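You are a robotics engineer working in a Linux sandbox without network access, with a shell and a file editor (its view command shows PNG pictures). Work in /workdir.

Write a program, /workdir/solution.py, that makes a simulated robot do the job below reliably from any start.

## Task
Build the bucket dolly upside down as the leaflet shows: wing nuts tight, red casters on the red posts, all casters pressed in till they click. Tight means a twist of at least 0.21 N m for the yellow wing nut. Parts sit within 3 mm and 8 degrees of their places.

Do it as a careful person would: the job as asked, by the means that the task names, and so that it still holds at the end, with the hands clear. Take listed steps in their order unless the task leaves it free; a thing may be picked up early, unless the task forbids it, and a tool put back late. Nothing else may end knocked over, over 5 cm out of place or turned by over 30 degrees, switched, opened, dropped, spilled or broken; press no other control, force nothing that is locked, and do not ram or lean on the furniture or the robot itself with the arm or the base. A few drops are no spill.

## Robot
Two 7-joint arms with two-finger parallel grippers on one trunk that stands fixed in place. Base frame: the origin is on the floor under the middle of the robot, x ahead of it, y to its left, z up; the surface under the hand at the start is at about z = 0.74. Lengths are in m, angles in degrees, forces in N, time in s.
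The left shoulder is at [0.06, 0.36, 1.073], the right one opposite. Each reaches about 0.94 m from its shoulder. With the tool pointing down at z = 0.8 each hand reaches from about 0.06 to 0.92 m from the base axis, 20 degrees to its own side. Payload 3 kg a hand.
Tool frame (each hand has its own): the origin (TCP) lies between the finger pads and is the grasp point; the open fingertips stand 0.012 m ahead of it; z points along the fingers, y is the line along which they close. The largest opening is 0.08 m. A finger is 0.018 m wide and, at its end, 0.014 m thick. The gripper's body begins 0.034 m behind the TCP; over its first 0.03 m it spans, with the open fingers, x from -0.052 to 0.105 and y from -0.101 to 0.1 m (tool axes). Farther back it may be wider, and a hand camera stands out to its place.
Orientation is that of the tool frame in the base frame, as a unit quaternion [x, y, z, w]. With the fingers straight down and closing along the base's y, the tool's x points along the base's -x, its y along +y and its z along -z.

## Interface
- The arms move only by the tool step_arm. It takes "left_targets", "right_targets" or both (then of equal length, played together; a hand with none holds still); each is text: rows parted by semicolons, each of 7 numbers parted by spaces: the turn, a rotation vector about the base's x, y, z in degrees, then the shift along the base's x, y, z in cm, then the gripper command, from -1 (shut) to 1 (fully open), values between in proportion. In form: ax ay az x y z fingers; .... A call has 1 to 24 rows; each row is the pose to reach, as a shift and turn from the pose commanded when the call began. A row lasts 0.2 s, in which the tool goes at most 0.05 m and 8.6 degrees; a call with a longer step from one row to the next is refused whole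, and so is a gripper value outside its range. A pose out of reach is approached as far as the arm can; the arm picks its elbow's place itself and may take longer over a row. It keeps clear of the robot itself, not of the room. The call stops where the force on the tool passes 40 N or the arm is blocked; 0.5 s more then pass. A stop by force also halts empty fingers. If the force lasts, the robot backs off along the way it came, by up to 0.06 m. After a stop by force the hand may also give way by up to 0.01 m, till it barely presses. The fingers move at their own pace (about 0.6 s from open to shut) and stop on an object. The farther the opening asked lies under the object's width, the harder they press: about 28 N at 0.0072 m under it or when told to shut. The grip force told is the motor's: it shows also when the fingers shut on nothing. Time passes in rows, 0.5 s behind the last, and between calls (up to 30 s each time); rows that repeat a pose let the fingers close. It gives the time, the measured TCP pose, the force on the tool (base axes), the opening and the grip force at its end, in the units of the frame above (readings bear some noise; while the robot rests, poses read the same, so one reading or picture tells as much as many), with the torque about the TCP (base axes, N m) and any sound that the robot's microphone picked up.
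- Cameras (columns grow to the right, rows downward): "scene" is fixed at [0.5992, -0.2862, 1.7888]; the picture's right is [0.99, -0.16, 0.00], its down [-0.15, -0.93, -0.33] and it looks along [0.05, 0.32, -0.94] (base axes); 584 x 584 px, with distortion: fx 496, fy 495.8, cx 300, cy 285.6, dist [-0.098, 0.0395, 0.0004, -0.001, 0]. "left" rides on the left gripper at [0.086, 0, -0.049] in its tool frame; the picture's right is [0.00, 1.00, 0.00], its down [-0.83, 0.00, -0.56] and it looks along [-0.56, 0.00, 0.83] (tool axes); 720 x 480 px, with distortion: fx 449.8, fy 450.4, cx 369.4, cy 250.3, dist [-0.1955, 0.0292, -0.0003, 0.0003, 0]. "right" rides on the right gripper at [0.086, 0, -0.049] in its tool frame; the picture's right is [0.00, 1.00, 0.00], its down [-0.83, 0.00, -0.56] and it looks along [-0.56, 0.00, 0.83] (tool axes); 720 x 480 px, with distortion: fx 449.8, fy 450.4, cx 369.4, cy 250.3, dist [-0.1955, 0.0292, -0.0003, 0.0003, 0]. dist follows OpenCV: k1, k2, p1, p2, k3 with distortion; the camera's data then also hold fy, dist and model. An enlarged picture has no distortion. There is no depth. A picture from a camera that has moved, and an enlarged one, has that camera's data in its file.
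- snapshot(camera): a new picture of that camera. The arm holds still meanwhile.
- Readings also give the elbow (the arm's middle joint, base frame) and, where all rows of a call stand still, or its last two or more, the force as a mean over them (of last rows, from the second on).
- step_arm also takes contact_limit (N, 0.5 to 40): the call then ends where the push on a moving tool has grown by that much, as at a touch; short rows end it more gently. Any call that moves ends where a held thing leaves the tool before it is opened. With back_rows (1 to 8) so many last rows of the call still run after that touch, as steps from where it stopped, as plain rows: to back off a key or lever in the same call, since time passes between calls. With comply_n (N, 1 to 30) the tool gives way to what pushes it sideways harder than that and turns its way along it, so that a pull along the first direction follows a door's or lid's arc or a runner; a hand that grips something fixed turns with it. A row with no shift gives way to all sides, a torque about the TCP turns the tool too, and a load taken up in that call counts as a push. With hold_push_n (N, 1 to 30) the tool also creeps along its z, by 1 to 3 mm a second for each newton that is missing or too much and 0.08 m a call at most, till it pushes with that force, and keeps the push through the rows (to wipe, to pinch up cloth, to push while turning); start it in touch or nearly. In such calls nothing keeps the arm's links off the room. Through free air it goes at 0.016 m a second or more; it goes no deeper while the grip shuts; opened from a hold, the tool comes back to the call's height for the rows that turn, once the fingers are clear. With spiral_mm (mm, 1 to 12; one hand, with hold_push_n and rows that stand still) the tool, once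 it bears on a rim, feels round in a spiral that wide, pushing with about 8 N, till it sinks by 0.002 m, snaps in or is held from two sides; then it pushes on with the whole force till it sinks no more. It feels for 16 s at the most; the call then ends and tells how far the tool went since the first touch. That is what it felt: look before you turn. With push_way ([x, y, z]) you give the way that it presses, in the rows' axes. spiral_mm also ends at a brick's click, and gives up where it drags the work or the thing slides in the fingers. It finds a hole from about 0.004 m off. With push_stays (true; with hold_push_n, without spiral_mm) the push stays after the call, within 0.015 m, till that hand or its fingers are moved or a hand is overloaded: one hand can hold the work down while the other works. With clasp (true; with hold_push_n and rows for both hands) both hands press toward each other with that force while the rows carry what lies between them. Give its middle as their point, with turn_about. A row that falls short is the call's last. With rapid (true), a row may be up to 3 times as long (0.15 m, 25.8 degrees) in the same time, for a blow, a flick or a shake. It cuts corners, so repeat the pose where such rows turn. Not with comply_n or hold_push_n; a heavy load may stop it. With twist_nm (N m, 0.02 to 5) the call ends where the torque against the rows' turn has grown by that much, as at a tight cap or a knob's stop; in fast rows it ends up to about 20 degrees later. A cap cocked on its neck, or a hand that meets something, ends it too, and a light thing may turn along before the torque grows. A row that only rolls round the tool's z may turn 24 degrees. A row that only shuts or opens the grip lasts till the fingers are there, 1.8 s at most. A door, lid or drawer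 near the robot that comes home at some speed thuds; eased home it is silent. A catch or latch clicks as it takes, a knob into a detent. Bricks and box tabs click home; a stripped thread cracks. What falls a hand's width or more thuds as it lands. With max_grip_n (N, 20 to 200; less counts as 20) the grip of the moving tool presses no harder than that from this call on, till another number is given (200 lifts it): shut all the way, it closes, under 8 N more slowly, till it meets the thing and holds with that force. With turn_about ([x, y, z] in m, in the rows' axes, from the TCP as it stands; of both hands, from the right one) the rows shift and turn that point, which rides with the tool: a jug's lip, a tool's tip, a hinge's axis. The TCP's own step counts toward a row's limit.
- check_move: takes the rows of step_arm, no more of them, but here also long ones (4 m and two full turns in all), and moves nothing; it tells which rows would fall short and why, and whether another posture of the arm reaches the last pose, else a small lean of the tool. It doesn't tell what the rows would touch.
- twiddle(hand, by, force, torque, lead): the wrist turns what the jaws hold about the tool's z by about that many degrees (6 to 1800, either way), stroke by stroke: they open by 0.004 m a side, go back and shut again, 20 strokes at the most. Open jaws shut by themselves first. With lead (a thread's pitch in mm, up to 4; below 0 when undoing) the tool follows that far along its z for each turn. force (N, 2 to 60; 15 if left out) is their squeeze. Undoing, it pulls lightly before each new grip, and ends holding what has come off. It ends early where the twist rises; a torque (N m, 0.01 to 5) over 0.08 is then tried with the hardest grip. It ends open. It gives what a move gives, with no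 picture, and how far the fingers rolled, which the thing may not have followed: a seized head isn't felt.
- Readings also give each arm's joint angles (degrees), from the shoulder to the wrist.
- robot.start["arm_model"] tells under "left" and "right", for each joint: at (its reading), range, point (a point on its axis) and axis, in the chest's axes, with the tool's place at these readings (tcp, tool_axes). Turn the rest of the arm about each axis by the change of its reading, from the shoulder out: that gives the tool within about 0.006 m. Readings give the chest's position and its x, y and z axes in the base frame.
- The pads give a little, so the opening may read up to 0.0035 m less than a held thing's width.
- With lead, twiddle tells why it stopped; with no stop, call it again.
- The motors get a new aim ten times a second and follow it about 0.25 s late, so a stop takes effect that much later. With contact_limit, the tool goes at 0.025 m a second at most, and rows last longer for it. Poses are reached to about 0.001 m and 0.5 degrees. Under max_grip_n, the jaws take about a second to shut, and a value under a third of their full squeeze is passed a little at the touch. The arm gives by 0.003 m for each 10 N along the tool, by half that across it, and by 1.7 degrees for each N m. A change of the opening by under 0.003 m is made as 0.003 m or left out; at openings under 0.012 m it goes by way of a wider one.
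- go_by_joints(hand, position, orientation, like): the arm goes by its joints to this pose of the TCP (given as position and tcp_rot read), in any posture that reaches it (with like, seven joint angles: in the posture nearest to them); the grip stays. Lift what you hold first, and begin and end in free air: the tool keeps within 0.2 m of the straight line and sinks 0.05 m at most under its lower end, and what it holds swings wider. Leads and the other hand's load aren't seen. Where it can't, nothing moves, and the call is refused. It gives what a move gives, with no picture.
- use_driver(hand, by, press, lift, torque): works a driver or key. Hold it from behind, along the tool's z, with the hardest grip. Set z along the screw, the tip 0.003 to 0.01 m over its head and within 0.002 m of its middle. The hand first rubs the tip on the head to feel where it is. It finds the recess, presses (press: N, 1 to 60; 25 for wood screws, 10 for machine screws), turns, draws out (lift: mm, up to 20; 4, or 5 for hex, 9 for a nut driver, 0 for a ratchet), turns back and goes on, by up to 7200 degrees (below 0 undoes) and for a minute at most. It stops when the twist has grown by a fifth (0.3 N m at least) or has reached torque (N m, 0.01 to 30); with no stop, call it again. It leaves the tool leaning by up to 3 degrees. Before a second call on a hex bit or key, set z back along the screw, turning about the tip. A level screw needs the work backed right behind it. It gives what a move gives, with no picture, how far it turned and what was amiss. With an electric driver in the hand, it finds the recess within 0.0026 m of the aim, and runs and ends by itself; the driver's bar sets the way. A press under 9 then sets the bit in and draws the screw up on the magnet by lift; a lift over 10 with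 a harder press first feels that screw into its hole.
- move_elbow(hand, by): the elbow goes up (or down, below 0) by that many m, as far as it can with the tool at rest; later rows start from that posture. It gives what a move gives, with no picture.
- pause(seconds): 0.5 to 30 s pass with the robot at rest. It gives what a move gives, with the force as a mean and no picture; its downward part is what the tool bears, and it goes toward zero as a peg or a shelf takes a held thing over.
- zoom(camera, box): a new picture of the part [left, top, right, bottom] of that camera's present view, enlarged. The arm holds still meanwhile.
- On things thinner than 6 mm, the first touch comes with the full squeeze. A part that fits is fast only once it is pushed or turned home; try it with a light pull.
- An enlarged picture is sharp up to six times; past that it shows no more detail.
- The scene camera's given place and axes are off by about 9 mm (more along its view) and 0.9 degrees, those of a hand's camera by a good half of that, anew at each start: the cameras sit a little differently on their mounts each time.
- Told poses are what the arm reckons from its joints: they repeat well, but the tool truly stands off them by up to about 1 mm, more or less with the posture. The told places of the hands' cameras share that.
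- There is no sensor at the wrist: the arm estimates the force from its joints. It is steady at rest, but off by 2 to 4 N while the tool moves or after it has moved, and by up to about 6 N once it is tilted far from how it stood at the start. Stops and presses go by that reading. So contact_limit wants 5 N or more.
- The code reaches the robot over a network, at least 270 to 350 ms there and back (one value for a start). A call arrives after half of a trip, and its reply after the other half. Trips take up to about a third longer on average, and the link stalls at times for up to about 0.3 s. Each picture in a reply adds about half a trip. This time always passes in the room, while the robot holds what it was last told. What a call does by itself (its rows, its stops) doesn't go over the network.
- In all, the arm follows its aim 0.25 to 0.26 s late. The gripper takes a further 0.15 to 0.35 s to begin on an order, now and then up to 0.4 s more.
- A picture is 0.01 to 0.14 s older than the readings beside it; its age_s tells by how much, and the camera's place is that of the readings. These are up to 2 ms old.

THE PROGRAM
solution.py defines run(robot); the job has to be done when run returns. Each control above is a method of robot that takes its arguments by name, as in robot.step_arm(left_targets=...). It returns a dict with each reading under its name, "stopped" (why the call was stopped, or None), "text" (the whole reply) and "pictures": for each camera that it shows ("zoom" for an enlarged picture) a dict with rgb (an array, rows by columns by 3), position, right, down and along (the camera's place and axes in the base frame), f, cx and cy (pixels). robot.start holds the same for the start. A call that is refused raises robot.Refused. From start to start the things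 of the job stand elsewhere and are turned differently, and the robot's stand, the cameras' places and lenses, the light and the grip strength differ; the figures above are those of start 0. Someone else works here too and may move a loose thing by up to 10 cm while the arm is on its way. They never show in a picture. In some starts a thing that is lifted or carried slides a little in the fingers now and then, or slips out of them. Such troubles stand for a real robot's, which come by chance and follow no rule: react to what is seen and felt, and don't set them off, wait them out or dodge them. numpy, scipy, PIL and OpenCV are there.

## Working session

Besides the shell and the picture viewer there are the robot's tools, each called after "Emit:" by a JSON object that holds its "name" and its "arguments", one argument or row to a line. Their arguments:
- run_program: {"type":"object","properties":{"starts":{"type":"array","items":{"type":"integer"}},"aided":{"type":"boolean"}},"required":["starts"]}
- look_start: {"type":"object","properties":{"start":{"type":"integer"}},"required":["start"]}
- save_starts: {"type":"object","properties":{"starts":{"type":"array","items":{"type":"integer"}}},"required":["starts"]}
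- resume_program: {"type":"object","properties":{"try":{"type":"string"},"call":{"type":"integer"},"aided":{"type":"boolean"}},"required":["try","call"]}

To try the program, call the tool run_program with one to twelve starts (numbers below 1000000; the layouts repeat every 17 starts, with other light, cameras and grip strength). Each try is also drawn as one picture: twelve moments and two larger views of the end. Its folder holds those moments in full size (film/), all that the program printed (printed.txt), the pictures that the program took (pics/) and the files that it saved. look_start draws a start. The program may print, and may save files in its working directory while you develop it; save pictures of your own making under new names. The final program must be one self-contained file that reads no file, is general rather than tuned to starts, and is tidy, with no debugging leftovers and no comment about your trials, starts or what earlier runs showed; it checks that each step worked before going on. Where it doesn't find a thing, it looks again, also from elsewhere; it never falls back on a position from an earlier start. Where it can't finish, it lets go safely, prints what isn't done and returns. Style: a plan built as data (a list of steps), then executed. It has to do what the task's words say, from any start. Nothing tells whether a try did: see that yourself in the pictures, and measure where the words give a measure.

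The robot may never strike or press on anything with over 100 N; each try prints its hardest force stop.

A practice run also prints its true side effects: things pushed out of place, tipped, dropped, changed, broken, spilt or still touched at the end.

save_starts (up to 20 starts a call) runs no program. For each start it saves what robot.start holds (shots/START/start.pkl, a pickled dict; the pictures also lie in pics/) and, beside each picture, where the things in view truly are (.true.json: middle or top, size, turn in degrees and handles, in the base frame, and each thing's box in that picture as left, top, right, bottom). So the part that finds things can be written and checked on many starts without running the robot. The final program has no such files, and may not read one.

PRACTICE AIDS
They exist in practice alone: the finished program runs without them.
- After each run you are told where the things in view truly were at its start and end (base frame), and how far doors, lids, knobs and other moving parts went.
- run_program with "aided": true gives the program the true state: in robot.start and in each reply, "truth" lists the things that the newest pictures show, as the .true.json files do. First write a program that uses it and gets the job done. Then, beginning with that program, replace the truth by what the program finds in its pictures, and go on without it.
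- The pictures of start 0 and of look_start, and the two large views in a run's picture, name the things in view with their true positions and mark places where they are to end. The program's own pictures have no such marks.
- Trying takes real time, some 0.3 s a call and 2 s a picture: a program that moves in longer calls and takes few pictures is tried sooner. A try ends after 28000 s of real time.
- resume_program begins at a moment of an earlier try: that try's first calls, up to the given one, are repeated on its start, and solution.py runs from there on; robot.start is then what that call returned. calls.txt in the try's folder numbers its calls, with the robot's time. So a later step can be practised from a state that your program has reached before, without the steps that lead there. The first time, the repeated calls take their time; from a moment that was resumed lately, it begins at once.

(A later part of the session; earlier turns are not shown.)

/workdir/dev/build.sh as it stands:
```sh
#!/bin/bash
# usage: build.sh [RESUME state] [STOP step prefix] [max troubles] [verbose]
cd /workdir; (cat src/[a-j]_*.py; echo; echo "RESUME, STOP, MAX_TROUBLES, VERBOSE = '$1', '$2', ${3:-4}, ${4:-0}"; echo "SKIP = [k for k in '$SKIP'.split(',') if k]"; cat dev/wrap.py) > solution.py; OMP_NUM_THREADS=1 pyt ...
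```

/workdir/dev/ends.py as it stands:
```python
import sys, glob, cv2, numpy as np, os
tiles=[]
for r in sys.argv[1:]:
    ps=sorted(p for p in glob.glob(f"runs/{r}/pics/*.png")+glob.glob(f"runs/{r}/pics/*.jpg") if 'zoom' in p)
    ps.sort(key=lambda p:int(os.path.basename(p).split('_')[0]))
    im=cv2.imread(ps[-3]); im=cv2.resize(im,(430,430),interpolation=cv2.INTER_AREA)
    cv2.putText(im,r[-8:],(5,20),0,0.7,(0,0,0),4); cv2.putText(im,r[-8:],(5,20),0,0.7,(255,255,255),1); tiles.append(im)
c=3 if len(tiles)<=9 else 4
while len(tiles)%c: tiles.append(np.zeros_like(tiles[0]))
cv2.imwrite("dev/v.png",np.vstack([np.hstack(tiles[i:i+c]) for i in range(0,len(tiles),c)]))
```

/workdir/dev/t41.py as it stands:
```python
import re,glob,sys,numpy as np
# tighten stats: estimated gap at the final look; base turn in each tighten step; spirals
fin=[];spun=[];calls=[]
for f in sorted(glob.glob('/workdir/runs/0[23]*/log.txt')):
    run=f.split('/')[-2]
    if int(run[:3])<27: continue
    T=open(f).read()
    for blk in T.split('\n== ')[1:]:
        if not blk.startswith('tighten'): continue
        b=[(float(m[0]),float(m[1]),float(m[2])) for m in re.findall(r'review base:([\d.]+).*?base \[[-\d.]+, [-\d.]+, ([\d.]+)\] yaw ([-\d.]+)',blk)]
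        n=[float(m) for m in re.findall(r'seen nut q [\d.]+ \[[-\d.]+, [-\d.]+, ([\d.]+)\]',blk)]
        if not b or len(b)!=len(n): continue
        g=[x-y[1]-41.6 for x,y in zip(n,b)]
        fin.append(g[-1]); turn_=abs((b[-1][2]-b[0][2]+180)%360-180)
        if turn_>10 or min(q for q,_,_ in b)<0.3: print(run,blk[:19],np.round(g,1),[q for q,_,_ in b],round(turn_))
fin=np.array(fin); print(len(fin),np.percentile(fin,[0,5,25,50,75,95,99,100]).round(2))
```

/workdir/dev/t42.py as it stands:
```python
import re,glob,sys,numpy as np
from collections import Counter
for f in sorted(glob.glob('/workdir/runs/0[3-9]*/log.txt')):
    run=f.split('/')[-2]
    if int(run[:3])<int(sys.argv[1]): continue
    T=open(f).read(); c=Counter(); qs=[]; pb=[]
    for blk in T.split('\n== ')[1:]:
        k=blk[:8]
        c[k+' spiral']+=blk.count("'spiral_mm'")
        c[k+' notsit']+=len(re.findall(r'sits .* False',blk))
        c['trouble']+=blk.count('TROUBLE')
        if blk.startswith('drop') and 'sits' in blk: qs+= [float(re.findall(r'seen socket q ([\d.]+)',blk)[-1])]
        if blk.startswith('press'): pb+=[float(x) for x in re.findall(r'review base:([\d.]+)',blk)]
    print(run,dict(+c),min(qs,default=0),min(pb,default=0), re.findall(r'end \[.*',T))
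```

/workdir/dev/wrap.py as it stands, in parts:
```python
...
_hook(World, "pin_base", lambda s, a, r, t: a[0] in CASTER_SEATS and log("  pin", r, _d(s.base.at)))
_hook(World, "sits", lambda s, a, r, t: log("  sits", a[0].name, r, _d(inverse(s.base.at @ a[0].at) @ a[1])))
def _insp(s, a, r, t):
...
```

```bash
cd /workdir; grep -v "^    shut\|contact_limit\|hold_push" runs/034_start218/log.txt | cut -c1-170 | head -90
```

```text
== set the wing nuts on the studs [call 101, t 0, real 282, cpu 1, mb 125]
    #104 snapshot {'camera': 'scene'}
    #105 zoom {'camera': 'scene', 'box': [210, 166, 474, 430]}
    #106 zoom {'camera': 'scene', 'box': [76, 145, 338, 407]}
    #107 zoom {'camera': 'scene', 'box': [322, 189, 583, 450]}
    #108 zoom {'camera': 'scene', 'box': [245, 262, 422, 439]}
    #109 zoom {'camera': 'scene', 'box': [266, 156, 435, 325]}
    #110 zoom {'camera': 'scene', 'box': [119, 242, 294, 417]}
    #111 zoom {'camera': 'scene', 'box': [143, 137, 312, 306]}
    #112 zoom {'camera': 'scene', 'box': [373, 283, 550, 460]}
    #113 zoom {'camera': 'scene', 'box': [391, 178, 557, 344]}
    #114 zoom {'camera': 'scene', 'box': [0, 223, 170, 393]}
    #115 zoom {'camera': 'scene', 'box': [26, 120, 190, 284]}
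    #116 go_b r 1 {'hand': 'right', 'like': [0.0, 14.0, 0.0, 108.0, 0.0, 58.0, -45.0]}   p [0.6801, -0.3607, 1.0304] yaw 45.0 F [1.2, 2.5, 2.9] Tz -0.18 w 0.0798 J [-1.7,
    #118 snapshot {'camera': 'right'}
  review base:0.79 socket t:0.53 caster t:0.59 socket:0.87 socket:0.94 socket:0.88 socket:0.89 red cast:0.78 red cast:0.59 grey cas:0.79 grey cas:0.66 | base [689.9, -150
  sits wing nut 2 True [-0.1, 0.1, 6.5] yaw 89.7 tilt 0.2
  found in seat wing nut 2 [-50.4, -28.9, 48.1] yaw 89.7 tilt 0.2
== tighten wing nut 1 [call 118, t 288, real 329, cpu 12, mb 261]
  room right -88 212
    #120 snapshot {'camera': 'right'}
  review base:0.75 socket t:0.66 | base [690.0, -150.8, 738.4] yaw -90.3 tilt 0.0 [2s]
  seen nut q 0.88 [747.3, -150.7, 786.5] yaw -30.0 tilt 0.5  hand yaw 149.3
  sits wing nut 1 True [-0.4, -0.7, 6.5] yaw 60.3 tilt 0.5
    #131 snapshot {'camera': 'right'}
  review base:0.79 caster t:0.62 | base [690.7, -150.9, 738.4] yaw -91.1 tilt 0.0 [1s]
  seen nut q 0.78 [748.0, -151.7, 785.0] yaw -27.0 tilt 0.3  hand yaw -30.1
  sits wing nut 1 True [-0.4, -0.7, 5.0] yaw 64.1 tilt 0.3
    #143 snapshot {'camera': 'right'}
  review base:0.81 caster t:0.61 grey cas:0.73 | base [690.8, -151.0, 738.5] yaw -91.6 tilt 0.0 [1s]
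  seen nut q 0.80 [748.3, -152.3, 781.8] yaw -25.8 tilt 0.3  hand yaw -27.4
    #153 snapshot {'camera': 'right'}
  review base:0.72 | base [693.5, -149.3, 738.3] yaw -91.6 tilt 0.0 [1s]
  seen nut q 0.86 [751.1, -150.4, 780.6] yaw 132.4 tilt 0.2  hand yaw 115.4
    #163 snapshot {'camera': 'right'}
  review base:0.73 | base [696.2, -148.1, 738.3] yaw -91.6 tilt 0.0 [1s]
  seen nut q 0.84 [753.8, -149.3, 780.7] yaw 129.4 tilt 0.2  hand yaw 108.3
== tighten wing nut 2 [call 163, t 408, real 532, cpu 20, mb 261]
  room right -82 218
    #165 snapshot {'camera': 'right'}
  review base:0.81 | base [696.2, -147.9, 738.5] yaw -91.7 tilt 0.0 [0s]
  seen nut q 0.89 [668.1, -96.7, 786.8] yaw -1.2 tilt 0.3  hand yaw 178.3
  sits wing nut 2 True [-0.1, -0.7, 6.6] yaw 90.5 tilt 0.3
    #176 snapshot {'camera': 'right'}
  review base:0.78 caster t:0.54 | base [695.3, -148.4, 738.6] yaw -91.7 tilt 0.0 [1s]
  seen nut q 0.81 [668.4, -97.3, 783.8] yaw -0.3 tilt 0.1  hand yaw -1.1
    #185 snapshot {'camera': 'right'}
  review base:0.76 caster t:0.59 | base [695.4, -148.8, 738.6] yaw -92.1 tilt 0.0 [1s]
  seen nut q 0.85 [668.8, -97.6, 782.3] yaw -0.6 tilt 0.1  hand yaw -0.7
    #194 snapshot {'camera': 'right'}
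  review base:0.74 | base [697.8, -147.7, 738.8] yaw -92.6 tilt 0.0 [2s]
  seen nut q 0.86 [671.2, -96.7, 782.0] yaw -69.9 tilt 0.2  hand yaw -71.7
    #203 snapshot {'camera': 'right'}
  review base:0.73 | base [698.4, -147.3, 738.9] yaw -92.7 tilt 0.0 [1s]
  seen nut q 0.83 [671.8, -96.0, 781.5] yaw -71.1 tilt 0.1  hand yaw -71.9
    #213 snapshot {'camera': 'right'}
  review base:0.73 | base [701.7, -145.8, 738.9] yaw -93.2 tilt 0.0 [2s]
  seen nut q 0.86 [675.7, -94.2, 781.0] yaw -22.8 tilt 0.2  hand yaw -48.0
== tighten wing nut 3 [call 213, t 533, real 779, cpu 28, mb 261]
  room right -90 210
    #216 snapshot {'camera': 'right'}
  review base:0.78 | base [701.3, -145.6, 738.7] yaw -93.2 tilt 0.0 [0s]
  seen nut q 0.89 [668.9, -193.9, 786.7] yaw -18.5 tilt 0.7  hand yaw 162.1
  sits wing nut 3 True [-0.2, -0.7, 6.4] yaw 74.7 tilt 0.6
    #227 snapshot {'camera': 'right'}
  review base:0.75 caster t:0.61 | base [701.6, -146.2, 738.8] yaw -94.1 tilt 0.0 [2s]
  seen nut q 0.83 [669.8, -194.3, 783.8] yaw -5.8 tilt 0.2  hand yaw -18.4
    #235 snapshot {'camera': 'right'}
  review base:0.75 caster t:0.64 grey cas:0.70 | base [701.7, -147.1, 738.9] yaw -94.6 tilt 0.0 [3s]
  seen nut q 0.83 [669.4, -195.0, 782.9] yaw -6.4 tilt 0.0  hand yaw -6.2
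    #244 snapshot {'camera': 'right'}
  review base:0.89 caster t:0.44 red cast:0.72 | base [704.5, -147.1, 738.8] yaw -94.4 tilt 0.0 [1s]
  seen nut q 0.89 [671.7, -195.2, 782.6] yaw -79.2 tilt 0.1  hand yaw -80.1
    #253 snapshot {'camera': 'right'}
  review base:0.89 caster t:0.45 red cast:0.73 | base [705.4, -146.8, 739.0] yaw -94.4 tilt 0.0 [1s]
  seen nut q 0.88 [672.8, -194.9, 782.3] yaw -79.4 tilt 0.1  hand yaw -79.8
    #262 snapshot {'camera': 'right'}
  review base:0.88 caster t:0.43 red cast:0.72 | base [707.0, -146.2, 739.0] yaw -94.2 tilt 0.0 [1s]
  seen nut q 0.90 [674.7, -194.4, 781.7] yaw -78.7 tilt 0.0  hand yaw -80.0
    #272 snapshot {'camera': 'right'}
  review base:0.88 grey cas:0.67 | base [710.6, -145.2, 738.7] yaw -94.5 tilt 0.0 [1s]
  seen nut q 0.87 [677.9, -193.5, 780.8] yaw -46.1 tilt 0.1  hand yaw -73.4
stopped
end [call 272, t 678, real 1105, cpu 39]
```

```bash
cd /workdir; rm -rf dev/src_035; cp -r src dev/src_035; dev/build.sh '' '' 14; df -h /workdir | tail -1
```

```text
built
/dev/vda        252G  5.9G   76G   8% /
```

Emit:
{"name": "run_program", "arguments": {
  "starts": [229,230,231,232,233,234,235,236,237,238]
}}

```text
start 229: the program ran to its end; ended at 1466 s after 578 calls; force stops 2, the hardest at 40 N; side effects: none; picture: runs/035_start229/film.png
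truly, at the start (base frame, m): dolly base middle [0.806, 0.065, 0.773], turned -88.0 degrees; three-armed brace middle [0.86, 0.346, 0.755], turned -1.0 degrees; white caster socket middle [0.65, 0.37, 0.76], turned -90.0 degrees; white caster socket middle [0.65, 0.32, 0.76], turned -90.0 degrees; white caster socket middle [0.65, 0.27, 0.76], turned -90.0 degrees; white caster socket middle [0.686, 0.425, 0.756], turned -113.0 degrees; white caster socket middle [0.762, 0.319, 0.76], turned 20.0 degrees; yellow wing nut middle [0.754, 0.392, 0.753], turned -167.0 degrees; yellow wing nut middle [0.741, 0.433, 0.749], turned -57.0 degrees; yellow wing nut middle [0.755, 0.27, 0.753], turned 0.0 degrees; grey caster middle [0.652, -0.198, 0.791], turned -90.0 degrees; red caster middle [0.731, -0.212, 0.766], turned 111.0 degrees; grey caster middle [0.802, -0.267, 0.756], turned 57.0 degrees; grey caster middle [0.844, -0.198, 0.791], turned -90.0 degrees; red caster middle [0.851, -0.125, 0.759], turned -90.0 degrees; teal caster tray middle [0.78, -0.195, 0.757], turned -90.0 degrees
truly, at the end (base frame, m): dolly base middle [0.734, 0.096, 0.773], turned -99.0 degrees; three-armed brace middle [0.717, 0.111, 0.787], turned 21.0 degrees; white caster socket middle [0.742, -0.035, 0.798], turned -84.0 degrees; white caster socket middle [0.855, 0.077, 0.798], turned -107.0 degrees; yellow wing nut middle [0.701, 0.152, 0.791], turned 165.0 degrees; yellow wing nut middle [0.779, 0.089, 0.791], turned -112.0 degrees; yellow wing nut middle [0.685, 0.053, 0.791], turned -70.0 degrees; grey caster middle [0.744, -0.046, 0.831], turned -84.0 degrees; red caster middle [0.592, 0.031, 0.831], turned -143.0 degrees; grey caster middle [0.794, 0.219, 0.831], turned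 5.0 degrees; grey caster middle [0.844, 0.076, 0.831], turned -175.0 degrees; red caster middle [0.616, 0.199, 0.831], turned 156.0 degrees
tighten wing nut 3: stopped in row 4 (left hand): the force on the tool passed its limit at 40 N (the readings are from after the stop); the commanded pose is now the measured one
stand the casters in the sockets, red on red: stopped in row 10 (right hand): the held thing left the tool; the commanded pose is now the measured one
The dolly is built.

start 230: the program ran to its end; ended at 1248 s after 533 calls; force stops 0; side effects: none; picture: runs/035_start230/film.png
truly, at the start (base frame, m): dolly base middle [0.765, -0.087, 0.773], turned -92.0 degrees; three-armed brace middle [0.81, 0.17, 0.755], turned -90.0 degrees; white caster socket middle [0.586, 0.242, 0.76], turned -176.0 degrees; white caster socket middle [0.651, 0.287, 0.756], turned 57.0 degrees; white caster socket middle [0.6, 0.12, 0.76], turned -90.0 degrees; white caster socket middle [0.774, 0.284, 0.756], turned 160.0 degrees; white caster socket middle [0.633, 0.18, 0.76], turned 34.0 degrees; yellow wing nut middle [0.679, 0.219, 0.753], turned -86.0 degrees; yellow wing nut middle [0.698, 0.18, 0.753], turned 2.0 degrees; yellow wing nut middle [0.705, 0.12, 0.753], turned 0.0 degrees; grey caster middle [0.602, -0.348, 0.791], turned -90.0 degrees; red caster middle [0.669, -0.423, 0.755], turned -117.0 degrees; grey caster middle [0.774, -0.356, 0.759], turned 16.0 degrees; grey caster middle [0.863, -0.411, 0.763], turned 70.0 degrees; red caster middle [0.881, -0.316, 0.766], turned 38.0 degrees; grey socket tray middle [0.73, 0.17, 0.748], turned -90.0 degrees
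truly, at the end (base frame, m): dolly base middle [0.713, -0.112, 0.773], turned -99.0 degrees; three-armed brace middle [0.715, -0.112, 0.787], turned -99.0 degrees; white caster socket middle [0.833, -0.131, 0.798], turned 158.0 degrees; white caster socket middle [0.762, 0.01, 0.798], turned 29.0 degrees; yellow wing nut middle [0.757, -0.119, 0.791], turned 20.0 degrees; yellow wing nut middle [0.679, -0.056, 0.791], turned -44.0 degrees; yellow wing nut middle [0.663, -0.155, 0.791], turned -47.0 degrees; grey caster middle [0.763, -0.001, 0.831], turned -83.0 degrees; red caster middle [0.571, -0.178, 0.831], turned -144.0 degrees; grey caster middle [0.822, -0.129, 0.831], turned 170.0 degrees; grey caster middle [0.712, -0.236, 0.831], turned 140.0 degrees; red caster middle [0.594, -0.01, 0.831], turned 157.0 degrees
The dolly is built.

start 231: the program ran to its end; ended at 1195 s after 521 calls; force stops 1, the hardest at 40 N; side effects: none; picture: runs/035_start231/film.png
truly, at the start (base frame, m): dolly base middle [0.739, -0.143, 0.773], turned -90.0 degrees; three-armed brace middle [0.81, 0.12, 0.755], turned -90.0 degrees; white caster socket middle [0.787, 0.234, 0.756], turned -116.0 degrees; white caster socket middle [0.6, 0.12, 0.76], turned -90.0 degrees; white caster socket middle [0.6, 0.07, 0.76], turned -90.0 degrees; white caster socket middle [0.683, 0.185, 0.76], turned -53.0 degrees; white caster socket middle [0.583, 0.215, 0.756], turned 116.0 degrees; yellow wing nut middle [0.684, 0.238, 0.749], turned -140.0 degrees; yellow wing nut middle [0.705, 0.12, 0.753], turned 0.0 degrees; yellow wing nut middle [0.705, 0.07, 0.753], turned 0.0 degrees; grey caster middle [0.602, -0.398, 0.791], turned -90.0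 degrees; red caster middle [0.665, -0.434, 0.76], turned -135.0 degrees; grey caster middle [0.811, -0.48, 0.756], turned -102.0 degrees; grey caster middle [0.815, -0.364, 0.763], turned 160.0 degrees; red caster middle [0.918, -0.422, 0.758], turned -136.0 degrees; teal caster tray middle [0.73, -0.395, 0.757], turned -90.0 degrees
truly, at the end (base frame, m): dolly base middle [0.723, -0.152, 0.773], turned -97.0 degrees; three-armed brace middle [0.703, -0.162, 0.787], turned 143.0 degrees; white caster socket middle [0.737, -0.283, 0.798], turned -107.0 degrees; yellow wing nut middle [0.676, -0.197, 0.791], turned -106.0 degrees; yellow wing nut middle [0.688, -0.097, 0.791], turned -44.0 degrees; yellow wing nut middle [0.768, -0.157, 0.791], turned -147.0 degrees; grey caster middle [0.766, -0.039, 0.831], turned -96.0 degrees; red caster middle [0.583, -0.221, 0.831], turned -156.0 degrees; grey caster middle [0.727, -0.279, 0.831], turned 159.0 degrees; grey caster middle [0.834, -0.168, 0.831], turned -171.0 degrees; red caster middle [0.601, -0.055, 0.831], turned 159.0 degrees
The dolly is built.

start 232: the program ran to its end; ended at 1261 s after 538 calls; force stops 0; side effects: none; picture: runs/035_start232/film.png
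truly, at the start (base frame, m): dolly base middle [0.661, -0.097, 0.773], turned -179.0 degrees; three-armed brace middle [0.81, 0.17, 0.755], turned -90.0 degrees; white caster socket middle [0.87, 0.286, 0.756], turned 50.0 degrees; white caster socket middle [0.651, 0.219, 0.76], turned -151.0 degrees; white caster socket middle [0.6, 0.12, 0.76], turned -90.0 degrees; white caster socket middle [0.751, 0.274, 0.756], turned 1.0 degrees; white caster socket middle [0.561, 0.209, 0.756], turned -89.0 degrees; yellow wing nut middle [0.7, 0.28, 0.749], turned 107.0 degrees; yellow wing nut middle [0.581, 0.285, 0.749], turned 26.0 degrees; yellow wing nut middle [0.705, 0.12, 0.753], turned 0.0 degrees; grey caster middle [0.595, -0.354, 0.791], turned -88.0 degrees; red caster middle [0.675, -0.325, 0.76], turned -174.0 degrees; grey caster middle [0.746, -0.436, 0.756], turned -147.0 degrees; grey caster middle [0.822, -0.374, 0.759], turned 70.0 degrees; red caster middle [0.893, -0.399, 0.756], turned 118.0 degrees; grey socket tray middle [0.73, 0.17, 0.748], turned -90.0 degrees
truly, at the end (base frame, m): dolly base middle [0.683, -0.115, 0.773], turned 176.0 degrees; three-armed brace middle [0.682, -0.116, 0.787], turned 175.0 degrees; white caster socket middle [0.674, -0.236, 0.798], turned 49.0 degrees; white caster socket middle [0.552, -0.134, 0.798], turned -148.0 degrees; white caster socket middle [0.612, 0.013, 0.798], turned -94.0 degrees; white caster socket middle [0.809, -0.152, 0.798], turned -6.0 degrees; white caster socket middle [0.77, 0.002, 0.798], turned -96.0 degrees; yellow wing nut middle [0.736, -0.076, 0.791], turned 79.0 degrees; yellow wing nut middle [0.679, -0.16, 0.791], turned 1.0 degrees; yellow wing nut middle [0.635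, -0.069, 0.791], turned -33.0 degrees; grey caster middle [0.808, -0.163, 0.831], turned -94.0 degrees; red caster middle [0.781, 0.001, 0.831], turned -3.0 degrees; grey caster middle [0.664, -0.241, 0.831], turned -155.0 degrees; grey caster middle [0.543, -0.139, 0.831], turned -153.0 degrees; red caster middle [0.601, 0.013, 0.831], turned 177.0 degrees
stand the casters in the sockets, red on red: the right arm fell short
stand the casters in the sockets, red on red: it found no way there; nothing moved
The dolly is built.

start 233: the program ran to its end; ended at 1225 s after 557 calls; force stops 1, the hardest at 40 N; side effects: none; picture: runs/035_start233/film.png
truly, at the start (base frame, m): dolly base middle [0.742, -0.144, 0.773], turned -88.0 degrees; three-armed brace middle [0.825, 0.104, 0.755], turned -85.0 degrees; white caster socket middle [0.559, 0.178, 0.756], turned 127.0 degrees; white caster socket middle [0.83, 0.237, 0.756], turned 148.0 degrees; white caster socket middle [0.6, 0.07, 0.76], turned -90.0 degrees; white caster socket middle [0.616, 0.235, 0.756], turned 109.0 degrees; white caster socket middle [0.62, 0.137, 0.76], turned 39.0 degrees; yellow wing nut middle [0.731, 0.119, 0.753], turned -13.0 degrees; yellow wing nut middle [0.558, 0.109, 0.749], turned -96.0 degrees; yellow wing nut middle [0.705, 0.07, 0.753], turned 0.0 degrees; grey caster middle [0.598, -0.392, 0.791], turned -90.0 degrees; red caster middle [0.753, -0.364, 0.762], turned 160.0 degrees; grey caster middle [0.821, -0.495, 0.756], turned -177.0 degrees; grey caster middle [0.903, -0.451, 0.76], turned 170.0 degrees; red caster middle [0.855, -0.348, 0.762], turned 81.0 degrees; grey socket tray middle [0.73, 0.119, 0.748], turned -90.0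 degrees
truly, at the end (base frame, m): dolly base middle [0.723, -0.159, 0.773], turned -92.0 degrees; three-armed brace middle [0.725, -0.159, 0.787], turned -92.0 degrees; white caster socket middle [0.747, -0.289, 0.798], turned 140.0 degrees; yellow wing nut middle [0.683, -0.107, 0.791], turned -41.0 degrees; yellow wing nut middle [0.768, -0.161, 0.791], turned -116.0 degrees; yellow wing nut middle [0.679, -0.208, 0.791], turned 3.0 degrees; grey caster middle [0.756, -0.043, 0.831], turned -92.0 degrees; red caster middle [0.593, -0.072, 0.831], turned 163.0 degrees; grey caster middle [0.738, -0.283, 0.831], turned 148.0 degrees; grey caster middle [0.834, -0.166, 0.831], turned -166.0 degrees; red caster middle [0.587, -0.234, 0.831], turned 178.0 degrees
drop the sockets into the posts: the socket isn't in the fingers as meant
The dolly is built.

start 234: the program ran to its end; ended at 1179 s after 537 calls; force stops 0; side effects: none; picture: runs/035_start234/film.png
truly, at the start (base frame, m): dolly base middle [0.788, -0.074, 0.773], turned 90.0 degrees; three-armed brace middle [0.81, 0.22, 0.755], turned -90.0 degrees; white caster socket middle [0.584, 0.21, 0.76], turned 86.0 degrees; white caster socket middle [0.732, 0.315, 0.756], turned 127.0 degrees; white caster socket middle [0.6, 0.17, 0.76], turned -90.0 degrees; white caster socket middle [0.653, 0.317, 0.756], turned 136.0 degrees; white caster socket middle [0.68, 0.228, 0.76], turned 133.0 degrees; yellow wing nut middle [0.778, 0.317, 0.749], turned 170.0 degrees; yellow wing nut middle [0.604, 0.323, 0.749], turned -115.0 degrees; yellow wing nut middle [0.705, 0.17, 0.753], turned 0.0 degrees; grey caster middle [0.602, -0.298, 0.791], turned -90.0 degrees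; red caster middle [0.664, -0.37, 0.757], turned 68.0 degrees; grey caster middle [0.755, -0.389, 0.758], turned 170.0 degrees; grey caster middle [0.799, -0.289, 0.791], turned 165.0 degrees; red caster middle [0.858, -0.298, 0.791], turned -90.0 degrees; grey socket tray middle [0.73, 0.22, 0.748], turned -90.0 degrees
truly, at the end (base frame, m): dolly base middle [0.706, -0.036, 0.773], turned 86.0 degrees; three-armed brace middle [0.704, -0.035, 0.787], turned 85.0 degrees; white caster socket middle [0.834, 0.034, 0.798], turned 133.0 degrees; white caster socket middle [0.822, -0.124, 0.798], turned -83.0 degrees; yellow wing nut middle [0.744, -0.089, 0.791], turned 138.0 degrees; yellow wing nut middle [0.661, -0.032, 0.791], turned -153.0 degrees; yellow wing nut middle [0.752, 0.011, 0.791], turned -39.0 degrees; grey caster middle [0.666, -0.173, 0.831], turned -94.0 degrees; red caster middle [0.824, 0.038, 0.831], turned 160.0 degrees; grey caster middle [0.573, -0.029, 0.831], turned -169.0 degrees; grey caster middle [0.677, 0.098, 0.831], turned 160.0 degrees; red caster middle [0.821, -0.135, 0.831], turned -94.0 degrees
lay the brace over the studs: the fingers met something on their way to the brace
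set the wing nuts on the studs: the fingers met something on their way to the nut
The dolly is built.

start 235: the program ran to its end; ended at 1567 s after 632 calls; force stops 1, the hardest at 40 N; side effects: none; picture: runs/035_start235/film.png
truly, at the start (base frame, m): dolly base middle [0.814, -0.093, 0.773], turned -91.0 degrees; three-armed brace middle [0.86, 0.17, 0.755], turned -90.0 degrees; white caster socket middle [0.737, 0.265, 0.756], turned 149.0 degrees; white caster socket middle [0.65, 0.17, 0.76], turned -90.0 degrees; white caster socket middle [0.65, 0.12, 0.76], turned -90.0 degrees; white caster socket middle [0.693, 0.156, 0.76], turned 179.0 degrees; white caster socket middle [0.797, 0.264, 0.756], turned -140.0 degrees; yellow wing nut middle [0.657, 0.289, 0.749], turned 57.0 degrees; yellow wing nut middle [0.755, 0.17, 0.753], turned 0.0 degrees; yellow wing nut middle [0.755, 0.12, 0.753], turned 0.0 degrees; grey caster middle [0.652, -0.348, 0.791], turned -90.0 degrees; red caster middle [0.813, -0.378, 0.77], turned 5.0 degrees; grey caster middle [0.815, -0.414, 0.759], turned 70.0 degrees; grey caster middle [0.946, -0.269, 0.755], turned 26.0 degrees; red caster middle [0.846, -0.303, 0.766], turned -154.0 degrees; teal caster tray middle [0.78, -0.345, 0.757], turned -90.0 degrees
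truly, at the end (base frame, m): dolly base middle [0.732, -0.144, 0.773], turned -97.0 degrees; three-armed brace middle [0.734, -0.143, 0.787], turned -97.0 degrees; white caster socket middle [0.6, -0.206, 0.798], turned -2.0 degrees; white caster socket middle [0.621, -0.049, 0.798], turned -97.0 degrees; white caster socket middle [0.744, -0.275, 0.798], turned -135.0 degrees; yellow wing nut middle [0.776, -0.149, 0.791], turned 75.0 degrees; yellow wing nut middle [0.697, -0.088, 0.791], turned -35.0 degrees; yellow wing nut middle [0.684, -0.188, 0.791], turned -106.0 degrees; grey caster middle [0.776, -0.031, 0.831], turned -95.0 degrees; red caster middle [0.602, -0.217, 0.831], turned -82.0 degrees; grey caster middle [0.842, -0.158, 0.831], turned 172.0 degrees; grey caster middle [0.733, -0.27, 0.831], turned 158.0 degrees; red caster middle [0.63, -0.056, 0.831], turned -38.0 degrees
tighten wing nut 3: stopped in row 4 (right hand): the force on the tool passed its limit at 40 N (the readings are from after the stop); the commanded pose is now the measured one
drop the sockets into the posts: the socket isn't in the fingers as meant
stand the casters in the sockets, red on red: the red caster doesn't go into its place
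stand the casters in the sockets, red on red: the red caster doesn't go into its place
stand the casters in the sockets, red on red: the grey caster doesn't go into its place
The dolly is built.

start 236: the program ran to its end; ended at 1316 s after 552 calls; force stops 0; side effects: none; picture: runs/035_start236/film.png
truly, at the start (base frame, m): dolly base middle [0.748, -0.021, 0.773], turned -89.0 degrees; three-armed brace middle [0.81, 0.27, 0.755], turned -90.0 degrees; white caster socket middle [0.647, 0.368, 0.756], turned 34.0 degrees; white caster socket middle [0.572, 0.369, 0.756], turned -8.0 degrees; white caster socket middle [0.6, 0.22, 0.76], turned -90.0 degrees; white caster socket middle [0.657, 0.301, 0.76], turned -25.0 degrees; white caster socket middle [0.718, 0.389, 0.756], turned -107.0 degrees; yellow wing nut middle [0.799, 0.385, 0.749], turned -104.0 degrees; yellow wing nut middle [0.72, 0.301, 0.753], turned -30.0 degrees; yellow wing nut middle [0.705, 0.22, 0.753], turned 0.0 degrees; grey caster middle [0.602, -0.248, 0.791], turned -90.0 degrees; red caster middle [0.666, -0.248, 0.791], turned -90.0 degrees; grey caster middle [0.755, -0.329, 0.755], turned -41.0 degrees; grey caster middle [0.794, -0.248, 0.791], turned -90.0 degrees; red caster middle [0.899, -0.298, 0.763], turned 154.0 degrees; grey socket tray middle [0.73, 0.27, 0.748], turned -90.0 degrees
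truly, at the end (base frame, m): dolly base middle [0.688, -0.035, 0.773], turned -99.0 degrees; three-armed brace middle [0.689, -0.036, 0.787], turned -99.0 degrees; white caster socket middle [0.555, -0.095, 0.798], turned 37.0 degrees; white caster socket middle [0.809, -0.054, 0.798], turned 1.0 degrees; white caster socket middle [0.58, 0.062, 0.798], turned -99.0 degrees; white caster socket middle [0.736, 0.087, 0.798], turned -39.0 degrees; white caster socket middle [0.697, -0.167, 0.798], turned 171.0 degrees; yellow wing nut middle [0.733, -0.042, 0.791], turned -158.0 degrees; yellow wing nut middle [0.639, -0.079, 0.791], turned -134.0 degrees; yellow wing nut middle [0.654, 0.021, 0.791], turned -47.0 degrees; grey caster middle [0.698, -0.178, 0.831], turned -83.0 degrees; red caster middle [0.581, 0.051, 0.831], turned -84.0 degrees; grey caster middle [0.726, 0.089, 0.831], turned 171.0 degrees; grey caster middle [0.807, -0.065, 0.831], turned -99.0 degrees; red caster middle [0.562, -0.104, 0.831], turned -54.0 degrees
set the wing nuts on the studs: the nut isn't where it was
stand the casters in the sockets, red on red: stopped in row 5 (right hand): the held thing left the tool; the commanded pose is now the measured one
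The dolly is built.

start 237: the program ran to its end; ended at 1189 s after 525 calls; force stops 0; side effects: none; picture: runs/035_start237/film.png
truly, at the start (base frame, m): dolly base middle [0.754, -0.059, 0.773], turned -90.0 degrees; three-armed brace middle [0.81, 0.22, 0.755], turned -90.0 degrees; white caster socket middle [0.83, 0.336, 0.756], turned -1.0 degrees; white caster socket middle [0.6, 0.22, 0.76], turned -90.0 degrees; white caster socket middle [0.6, 0.17, 0.76], turned -90.0 degrees; white caster socket middle [0.629, 0.273, 0.76], turned -23.0 degrees; white caster socket middle [0.585, 0.282, 0.76], turned -102.0 degrees; yellow wing nut middle [0.72, 0.29, 0.753], turned -49.0 degrees; yellow wing nut middle [0.641, 0.317, 0.749], turned -14.0 degrees; yellow wing nut middle [0.705, 0.17, 0.753], turned 0.0 degrees; grey caster middle [0.602, -0.298, 0.791], turned -90.0 degrees; red caster middle [0.693, -0.288, 0.76], turned 159.0 degrees; grey caster middle [0.676, -0.381, 0.756], turned -19.0 degrees; grey caster middle [0.794, -0.298, 0.791], turned -90.0 degrees; red caster middle [0.875, -0.272, 0.766], turned -177.0 degrees; teal caster tray middle [0.73, -0.295, 0.757], turned -90.0 degrees
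truly, at the end (base frame, m): dolly base middle [0.704, -0.106, 0.773], turned -95.0 degrees; three-armed brace middle [0.706, -0.106, 0.787], turned -96.0 degrees; white caster socket middle [0.721, -0.236, 0.798], turned -61.0 degrees; white caster socket middle [0.826, -0.118, 0.798], turned -17.0 degrees; yellow wing nut middle [0.658, -0.152, 0.791], turned -92.0 degrees; yellow wing nut middle [0.749, -0.11, 0.791], turned -46.0 degrees; yellow wing nut middle [0.667, -0.052, 0.791], turned -50.0 degrees; grey caster middle [0.744, 0.008, 0.831], turned -95.0 degrees; red caster middle [0.58, -0.012, 0.831], turned 160.0 degrees; grey caster middle [0.815, -0.117, 0.831], turned 175.0 degrees; grey caster middle [0.723, -0.248, 0.831], turned -81.0 degrees; red caster middle [0.566, -0.179, 0.831], turned -155.0 degrees
drop the sockets into the posts: the socket isn't where it was
The dolly is built.

start 238: the program ran to its end; ended at 1476 s after 607 calls; force stops 2, the hardest at 40 N; side effects: none; picture: runs/035_start238/film.png
truly, at the start (base frame, m): dolly base middle [0.737, -0.006, 0.773], turned 3.0 degrees; three-armed brace middle [0.81, 0.27, 0.755], turned -90.0 degrees; white caster socket middle [0.847, 0.375, 0.756], turned -90.0 degrees; white caster socket middle [0.69, 0.387, 0.756], turned 63.0 degrees; white caster socket middle [0.6, 0.22, 0.76], turned -90.0 degrees; white caster socket middle [0.617, 0.269, 0.76], turned 17.0 degrees; white caster socket middle [0.556, 0.254, 0.756], turned 74.0 degrees; yellow wing nut middle [0.575, 0.385, 0.749], turned -83.0 degrees; yellow wing nut middle [0.743, 0.384, 0.749], turned 135.0 degrees; yellow wing nut middle [0.705, 0.22, 0.753], turned 0.0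 degrees; grey caster middle [0.602, -0.248, 0.791], turned -90.0 degrees; red caster middle [0.806, -0.344, 0.756], turned 5.0 degrees; grey caster middle [0.726, -0.271, 0.759], turned 46.0 degrees; grey caster middle [0.834, -0.248, 0.76], turned 0.0 degrees; red caster middle [0.917, -0.274, 0.756], turned -45.0 degrees; teal caster tray middle [0.73, -0.245, 0.757], turned -90.0 degrees
truly, at the end (base frame, m): dolly base middle [0.686, 0.024, 0.773], turned -3.0 degrees; three-armed brace middle [0.698, 0.003, 0.787], turned -123.0 degrees; white caster socket middle [0.758, -0.102, 0.798], turned -93.0 degrees; white caster socket middle [0.56, 0.06, 0.798], turned -16.0 degrees; yellow wing nut middle [0.688, 0.069, 0.791], turned -127.0 degrees; yellow wing nut middle [0.633, -0.015, 0.791], turned 101.0 degrees; yellow wing nut middle [0.734, -0.021, 0.791], turned -26.0 degrees; grey caster middle [0.825, 0.04, 0.831], turned -33.0 degrees; red caster middle [0.747, -0.102, 0.831], turned 177.0 degrees; grey caster middle [0.549, 0.055, 0.831], turned -153.0 degrees; grey caster middle [0.682, 0.149, 0.831], turned 162.0 degrees; red caster middle [0.589, -0.096, 0.831], turned -167.0 degrees
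bring far parts nearer: the red caster isn't where it was
drop the sockets into the posts: stopped in row 3 (left hand): the force on the tool passed its limit at 40 N (the readings are from after the stop); the commanded pose is now the measured one
stand the casters in the sockets, red on red: the red caster isn't where it was
stand the casters in the sockets, red on red: the fingers met something on their way to the red caster
The dolly is built.
```

```bash
cd /workdir; python dev/t42.py 35 | cut -c1-200; python dev/t41.py | tail -3; OMP_NUM_THREADS=1 python dev/ends.py runs/035_start2*; grep -ho "mb [0-9]*" runs/035_*/log.txt | sort -k2 -n | tail -1
```

```text
035_start229 {'trouble': 2, 'lay the  notsit': 2, 'set the  spiral': 1, 'set the  notsit': 28, 'drop the spiral': 1, 'drop the notsit': 115, 'stand th notsit': 111} 0.93 0.71 ['end [call 578, t 1460, 
035_start230 {'lay the  notsit': 2, 'set the  notsit': 30, 'drop the notsit': 118, 'stand th notsit': 67} 0.92 0.76 ['end [call 533, t 1244, real 2417, cpu 224]']
035_start231 {'lay the  notsit': 2, 'set the  notsit': 30, 'drop the spiral': 1, 'drop the notsit': 117, 'stand th notsit': 67} 0.92 0.75 ['end [call 521, t 1191, real 2445, cpu 216]']
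035_start232 {'trouble': 2, 'lay the  notsit': 2, 'set the  notsit': 30, 'drop the notsit': 121, 'stand th notsit': 85} 0.91 0.76 ['end [call 538, t 1257, real 2437, cpu 250]']
035_start233 {'trouble': 1, 'lay the  notsit': 2, 'set the  notsit': 30, 'drop the notsit': 149, 'stand th notsit': 76} 0.92 0.73 ['end [call 557, t 1222, real 2433, cpu 220]']
035_start234 {'trouble': 2, 'lay the  notsit': 4, 'set the  notsit': 38, 'drop the notsit': 114, 'stand th notsit': 63} 0.91 0.73 ['end [call 537, t 1175, real 2292, cpu 222]']
035_start235 {'trouble': 5, 'lay the  notsit': 2, 'set the  notsit': 30, 'drop the notsit': 122, 'stand th spiral': 3, 'stand th notsit': 109} 0.95 0.68 ['end [call 632, t 1561, real 3078, cpu 383]']
035_start236 {'trouble': 2, 'lay the  notsit': 2, 'set the  notsit': 38, 'drop the spiral': 1, 'drop the notsit': 114, 'stand th notsit': 71} 0.92 0.7 ['end [call 552, t 1312, real 2781, cpu 269]']
033_start218 tighten wing nut 3  [6.4 5.5 2.  1.3 0.6] [0.78, 0.76, 0.75, 0.06, 0.12] 2
153 [-0.1   0.1   0.2   0.4   0.6   1.1   1.45  2.1 ]
mb 439Traceback (most recent call last):
  File "/workdir/dev/t42.py", line 12, in <module>
    if blk.startswith('drop') and 'sits' in blk: qs+= [float(re.findall(r'seen socket q ([\d.]+)',blk)[-1])]
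                                                             ~~~~~~~~~~~~~~~~~~~~~~~~~~~~~~~~~~~~~~~~~^^^^
IndexError: list index out of range
Traceback (most recent call last):
  File "/workdir/dev/ends.py", line 6, in <module>
    im=cv2.imread(ps[-3]); im=cv2.resize(im,(430,430),interpolation=cv2.INTER_AREA)
                  ~~^^^^
IndexError: list index out of range
```

View /workdir/dev/v.png

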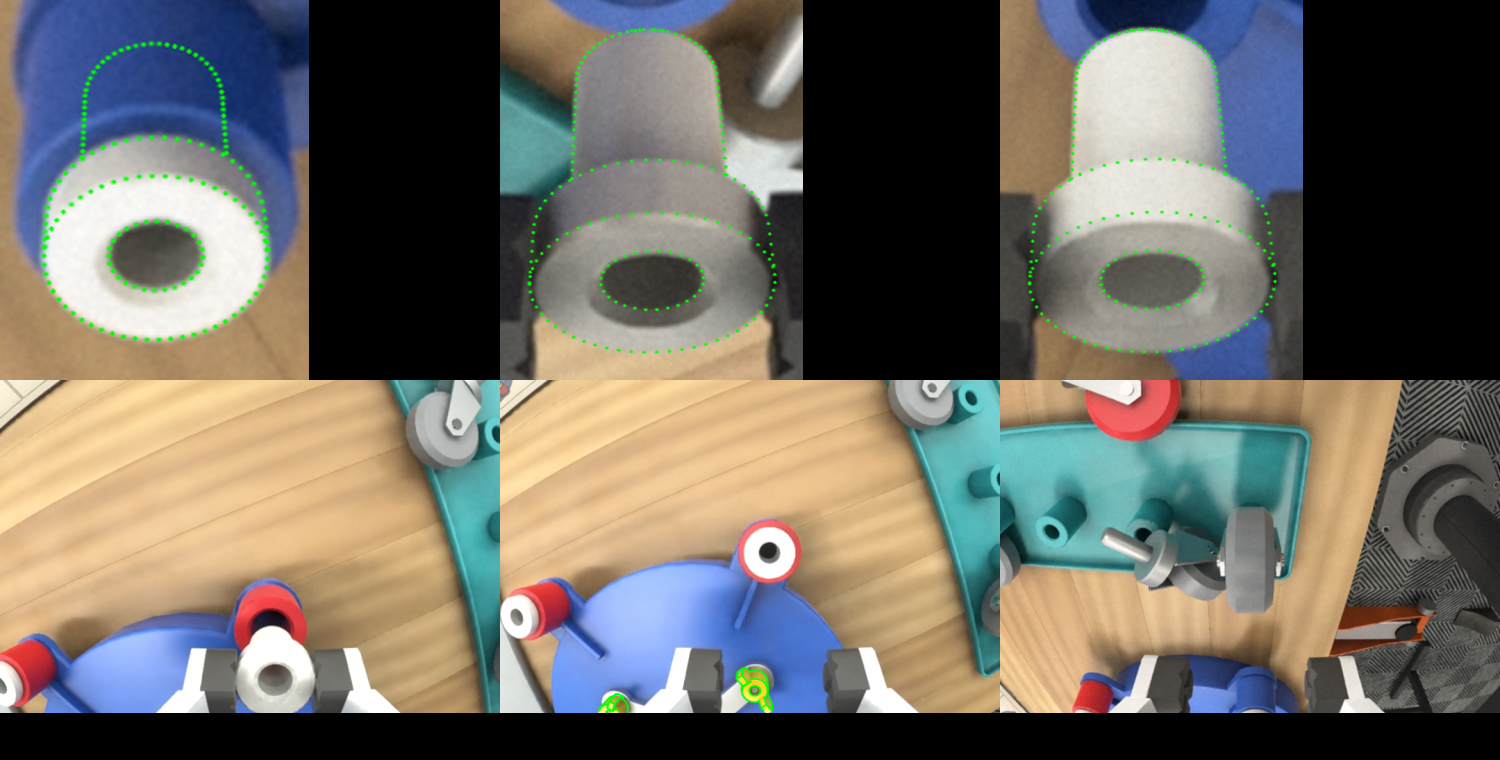

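```bash
cd /workdir; cat dev/ends.py; sed -i 's|_hook(World, "sits", lambda s, a, r, t: log(|_hook(World, "sits", lambda s, a, r, t: length((s.base.at @ a[0].at - a[1])[:3, 3]) < 0.03 and log(|' dev/wrap.py; OMP_NUM_THREADS=1 python dev/ends.py $(cd runs; ls -d 035_start2*)
```

```text
import sys, glob, cv2, numpy as np, os
tiles=[]
for r in sys.argv[1:]:
    ps=sorted(p for p in glob.glob(f"runs/{r}/pics/*.png")+glob.glob(f"runs/{r}/pics/*.jpg") if 'zoom' in p)
    ps.sort(key=lambda p:int(os.path.basename(p).split('_')[0]))
    im=cv2.imread(ps[-3]); im=cv2.resize(im,(430,430),interpolation=cv2.INTER_AREA)
    cv2.putText(im,r[-8:],(5,20),0,0.7,(0,0,0),4); cv2.putText(im,r[-8:],(5,20),0,0.7,(255,255,255),1); tiles.append(im)
c=3 if len(tiles)<=9 else 4
while len(tiles)%c: tiles.append(np.zeros_like(tiles[0]))
cv2.imwrite("dev/v.png",np.vstack([np.hstack(tiles[i:i+c]) for i in range(0,len(tiles),c)]))
```

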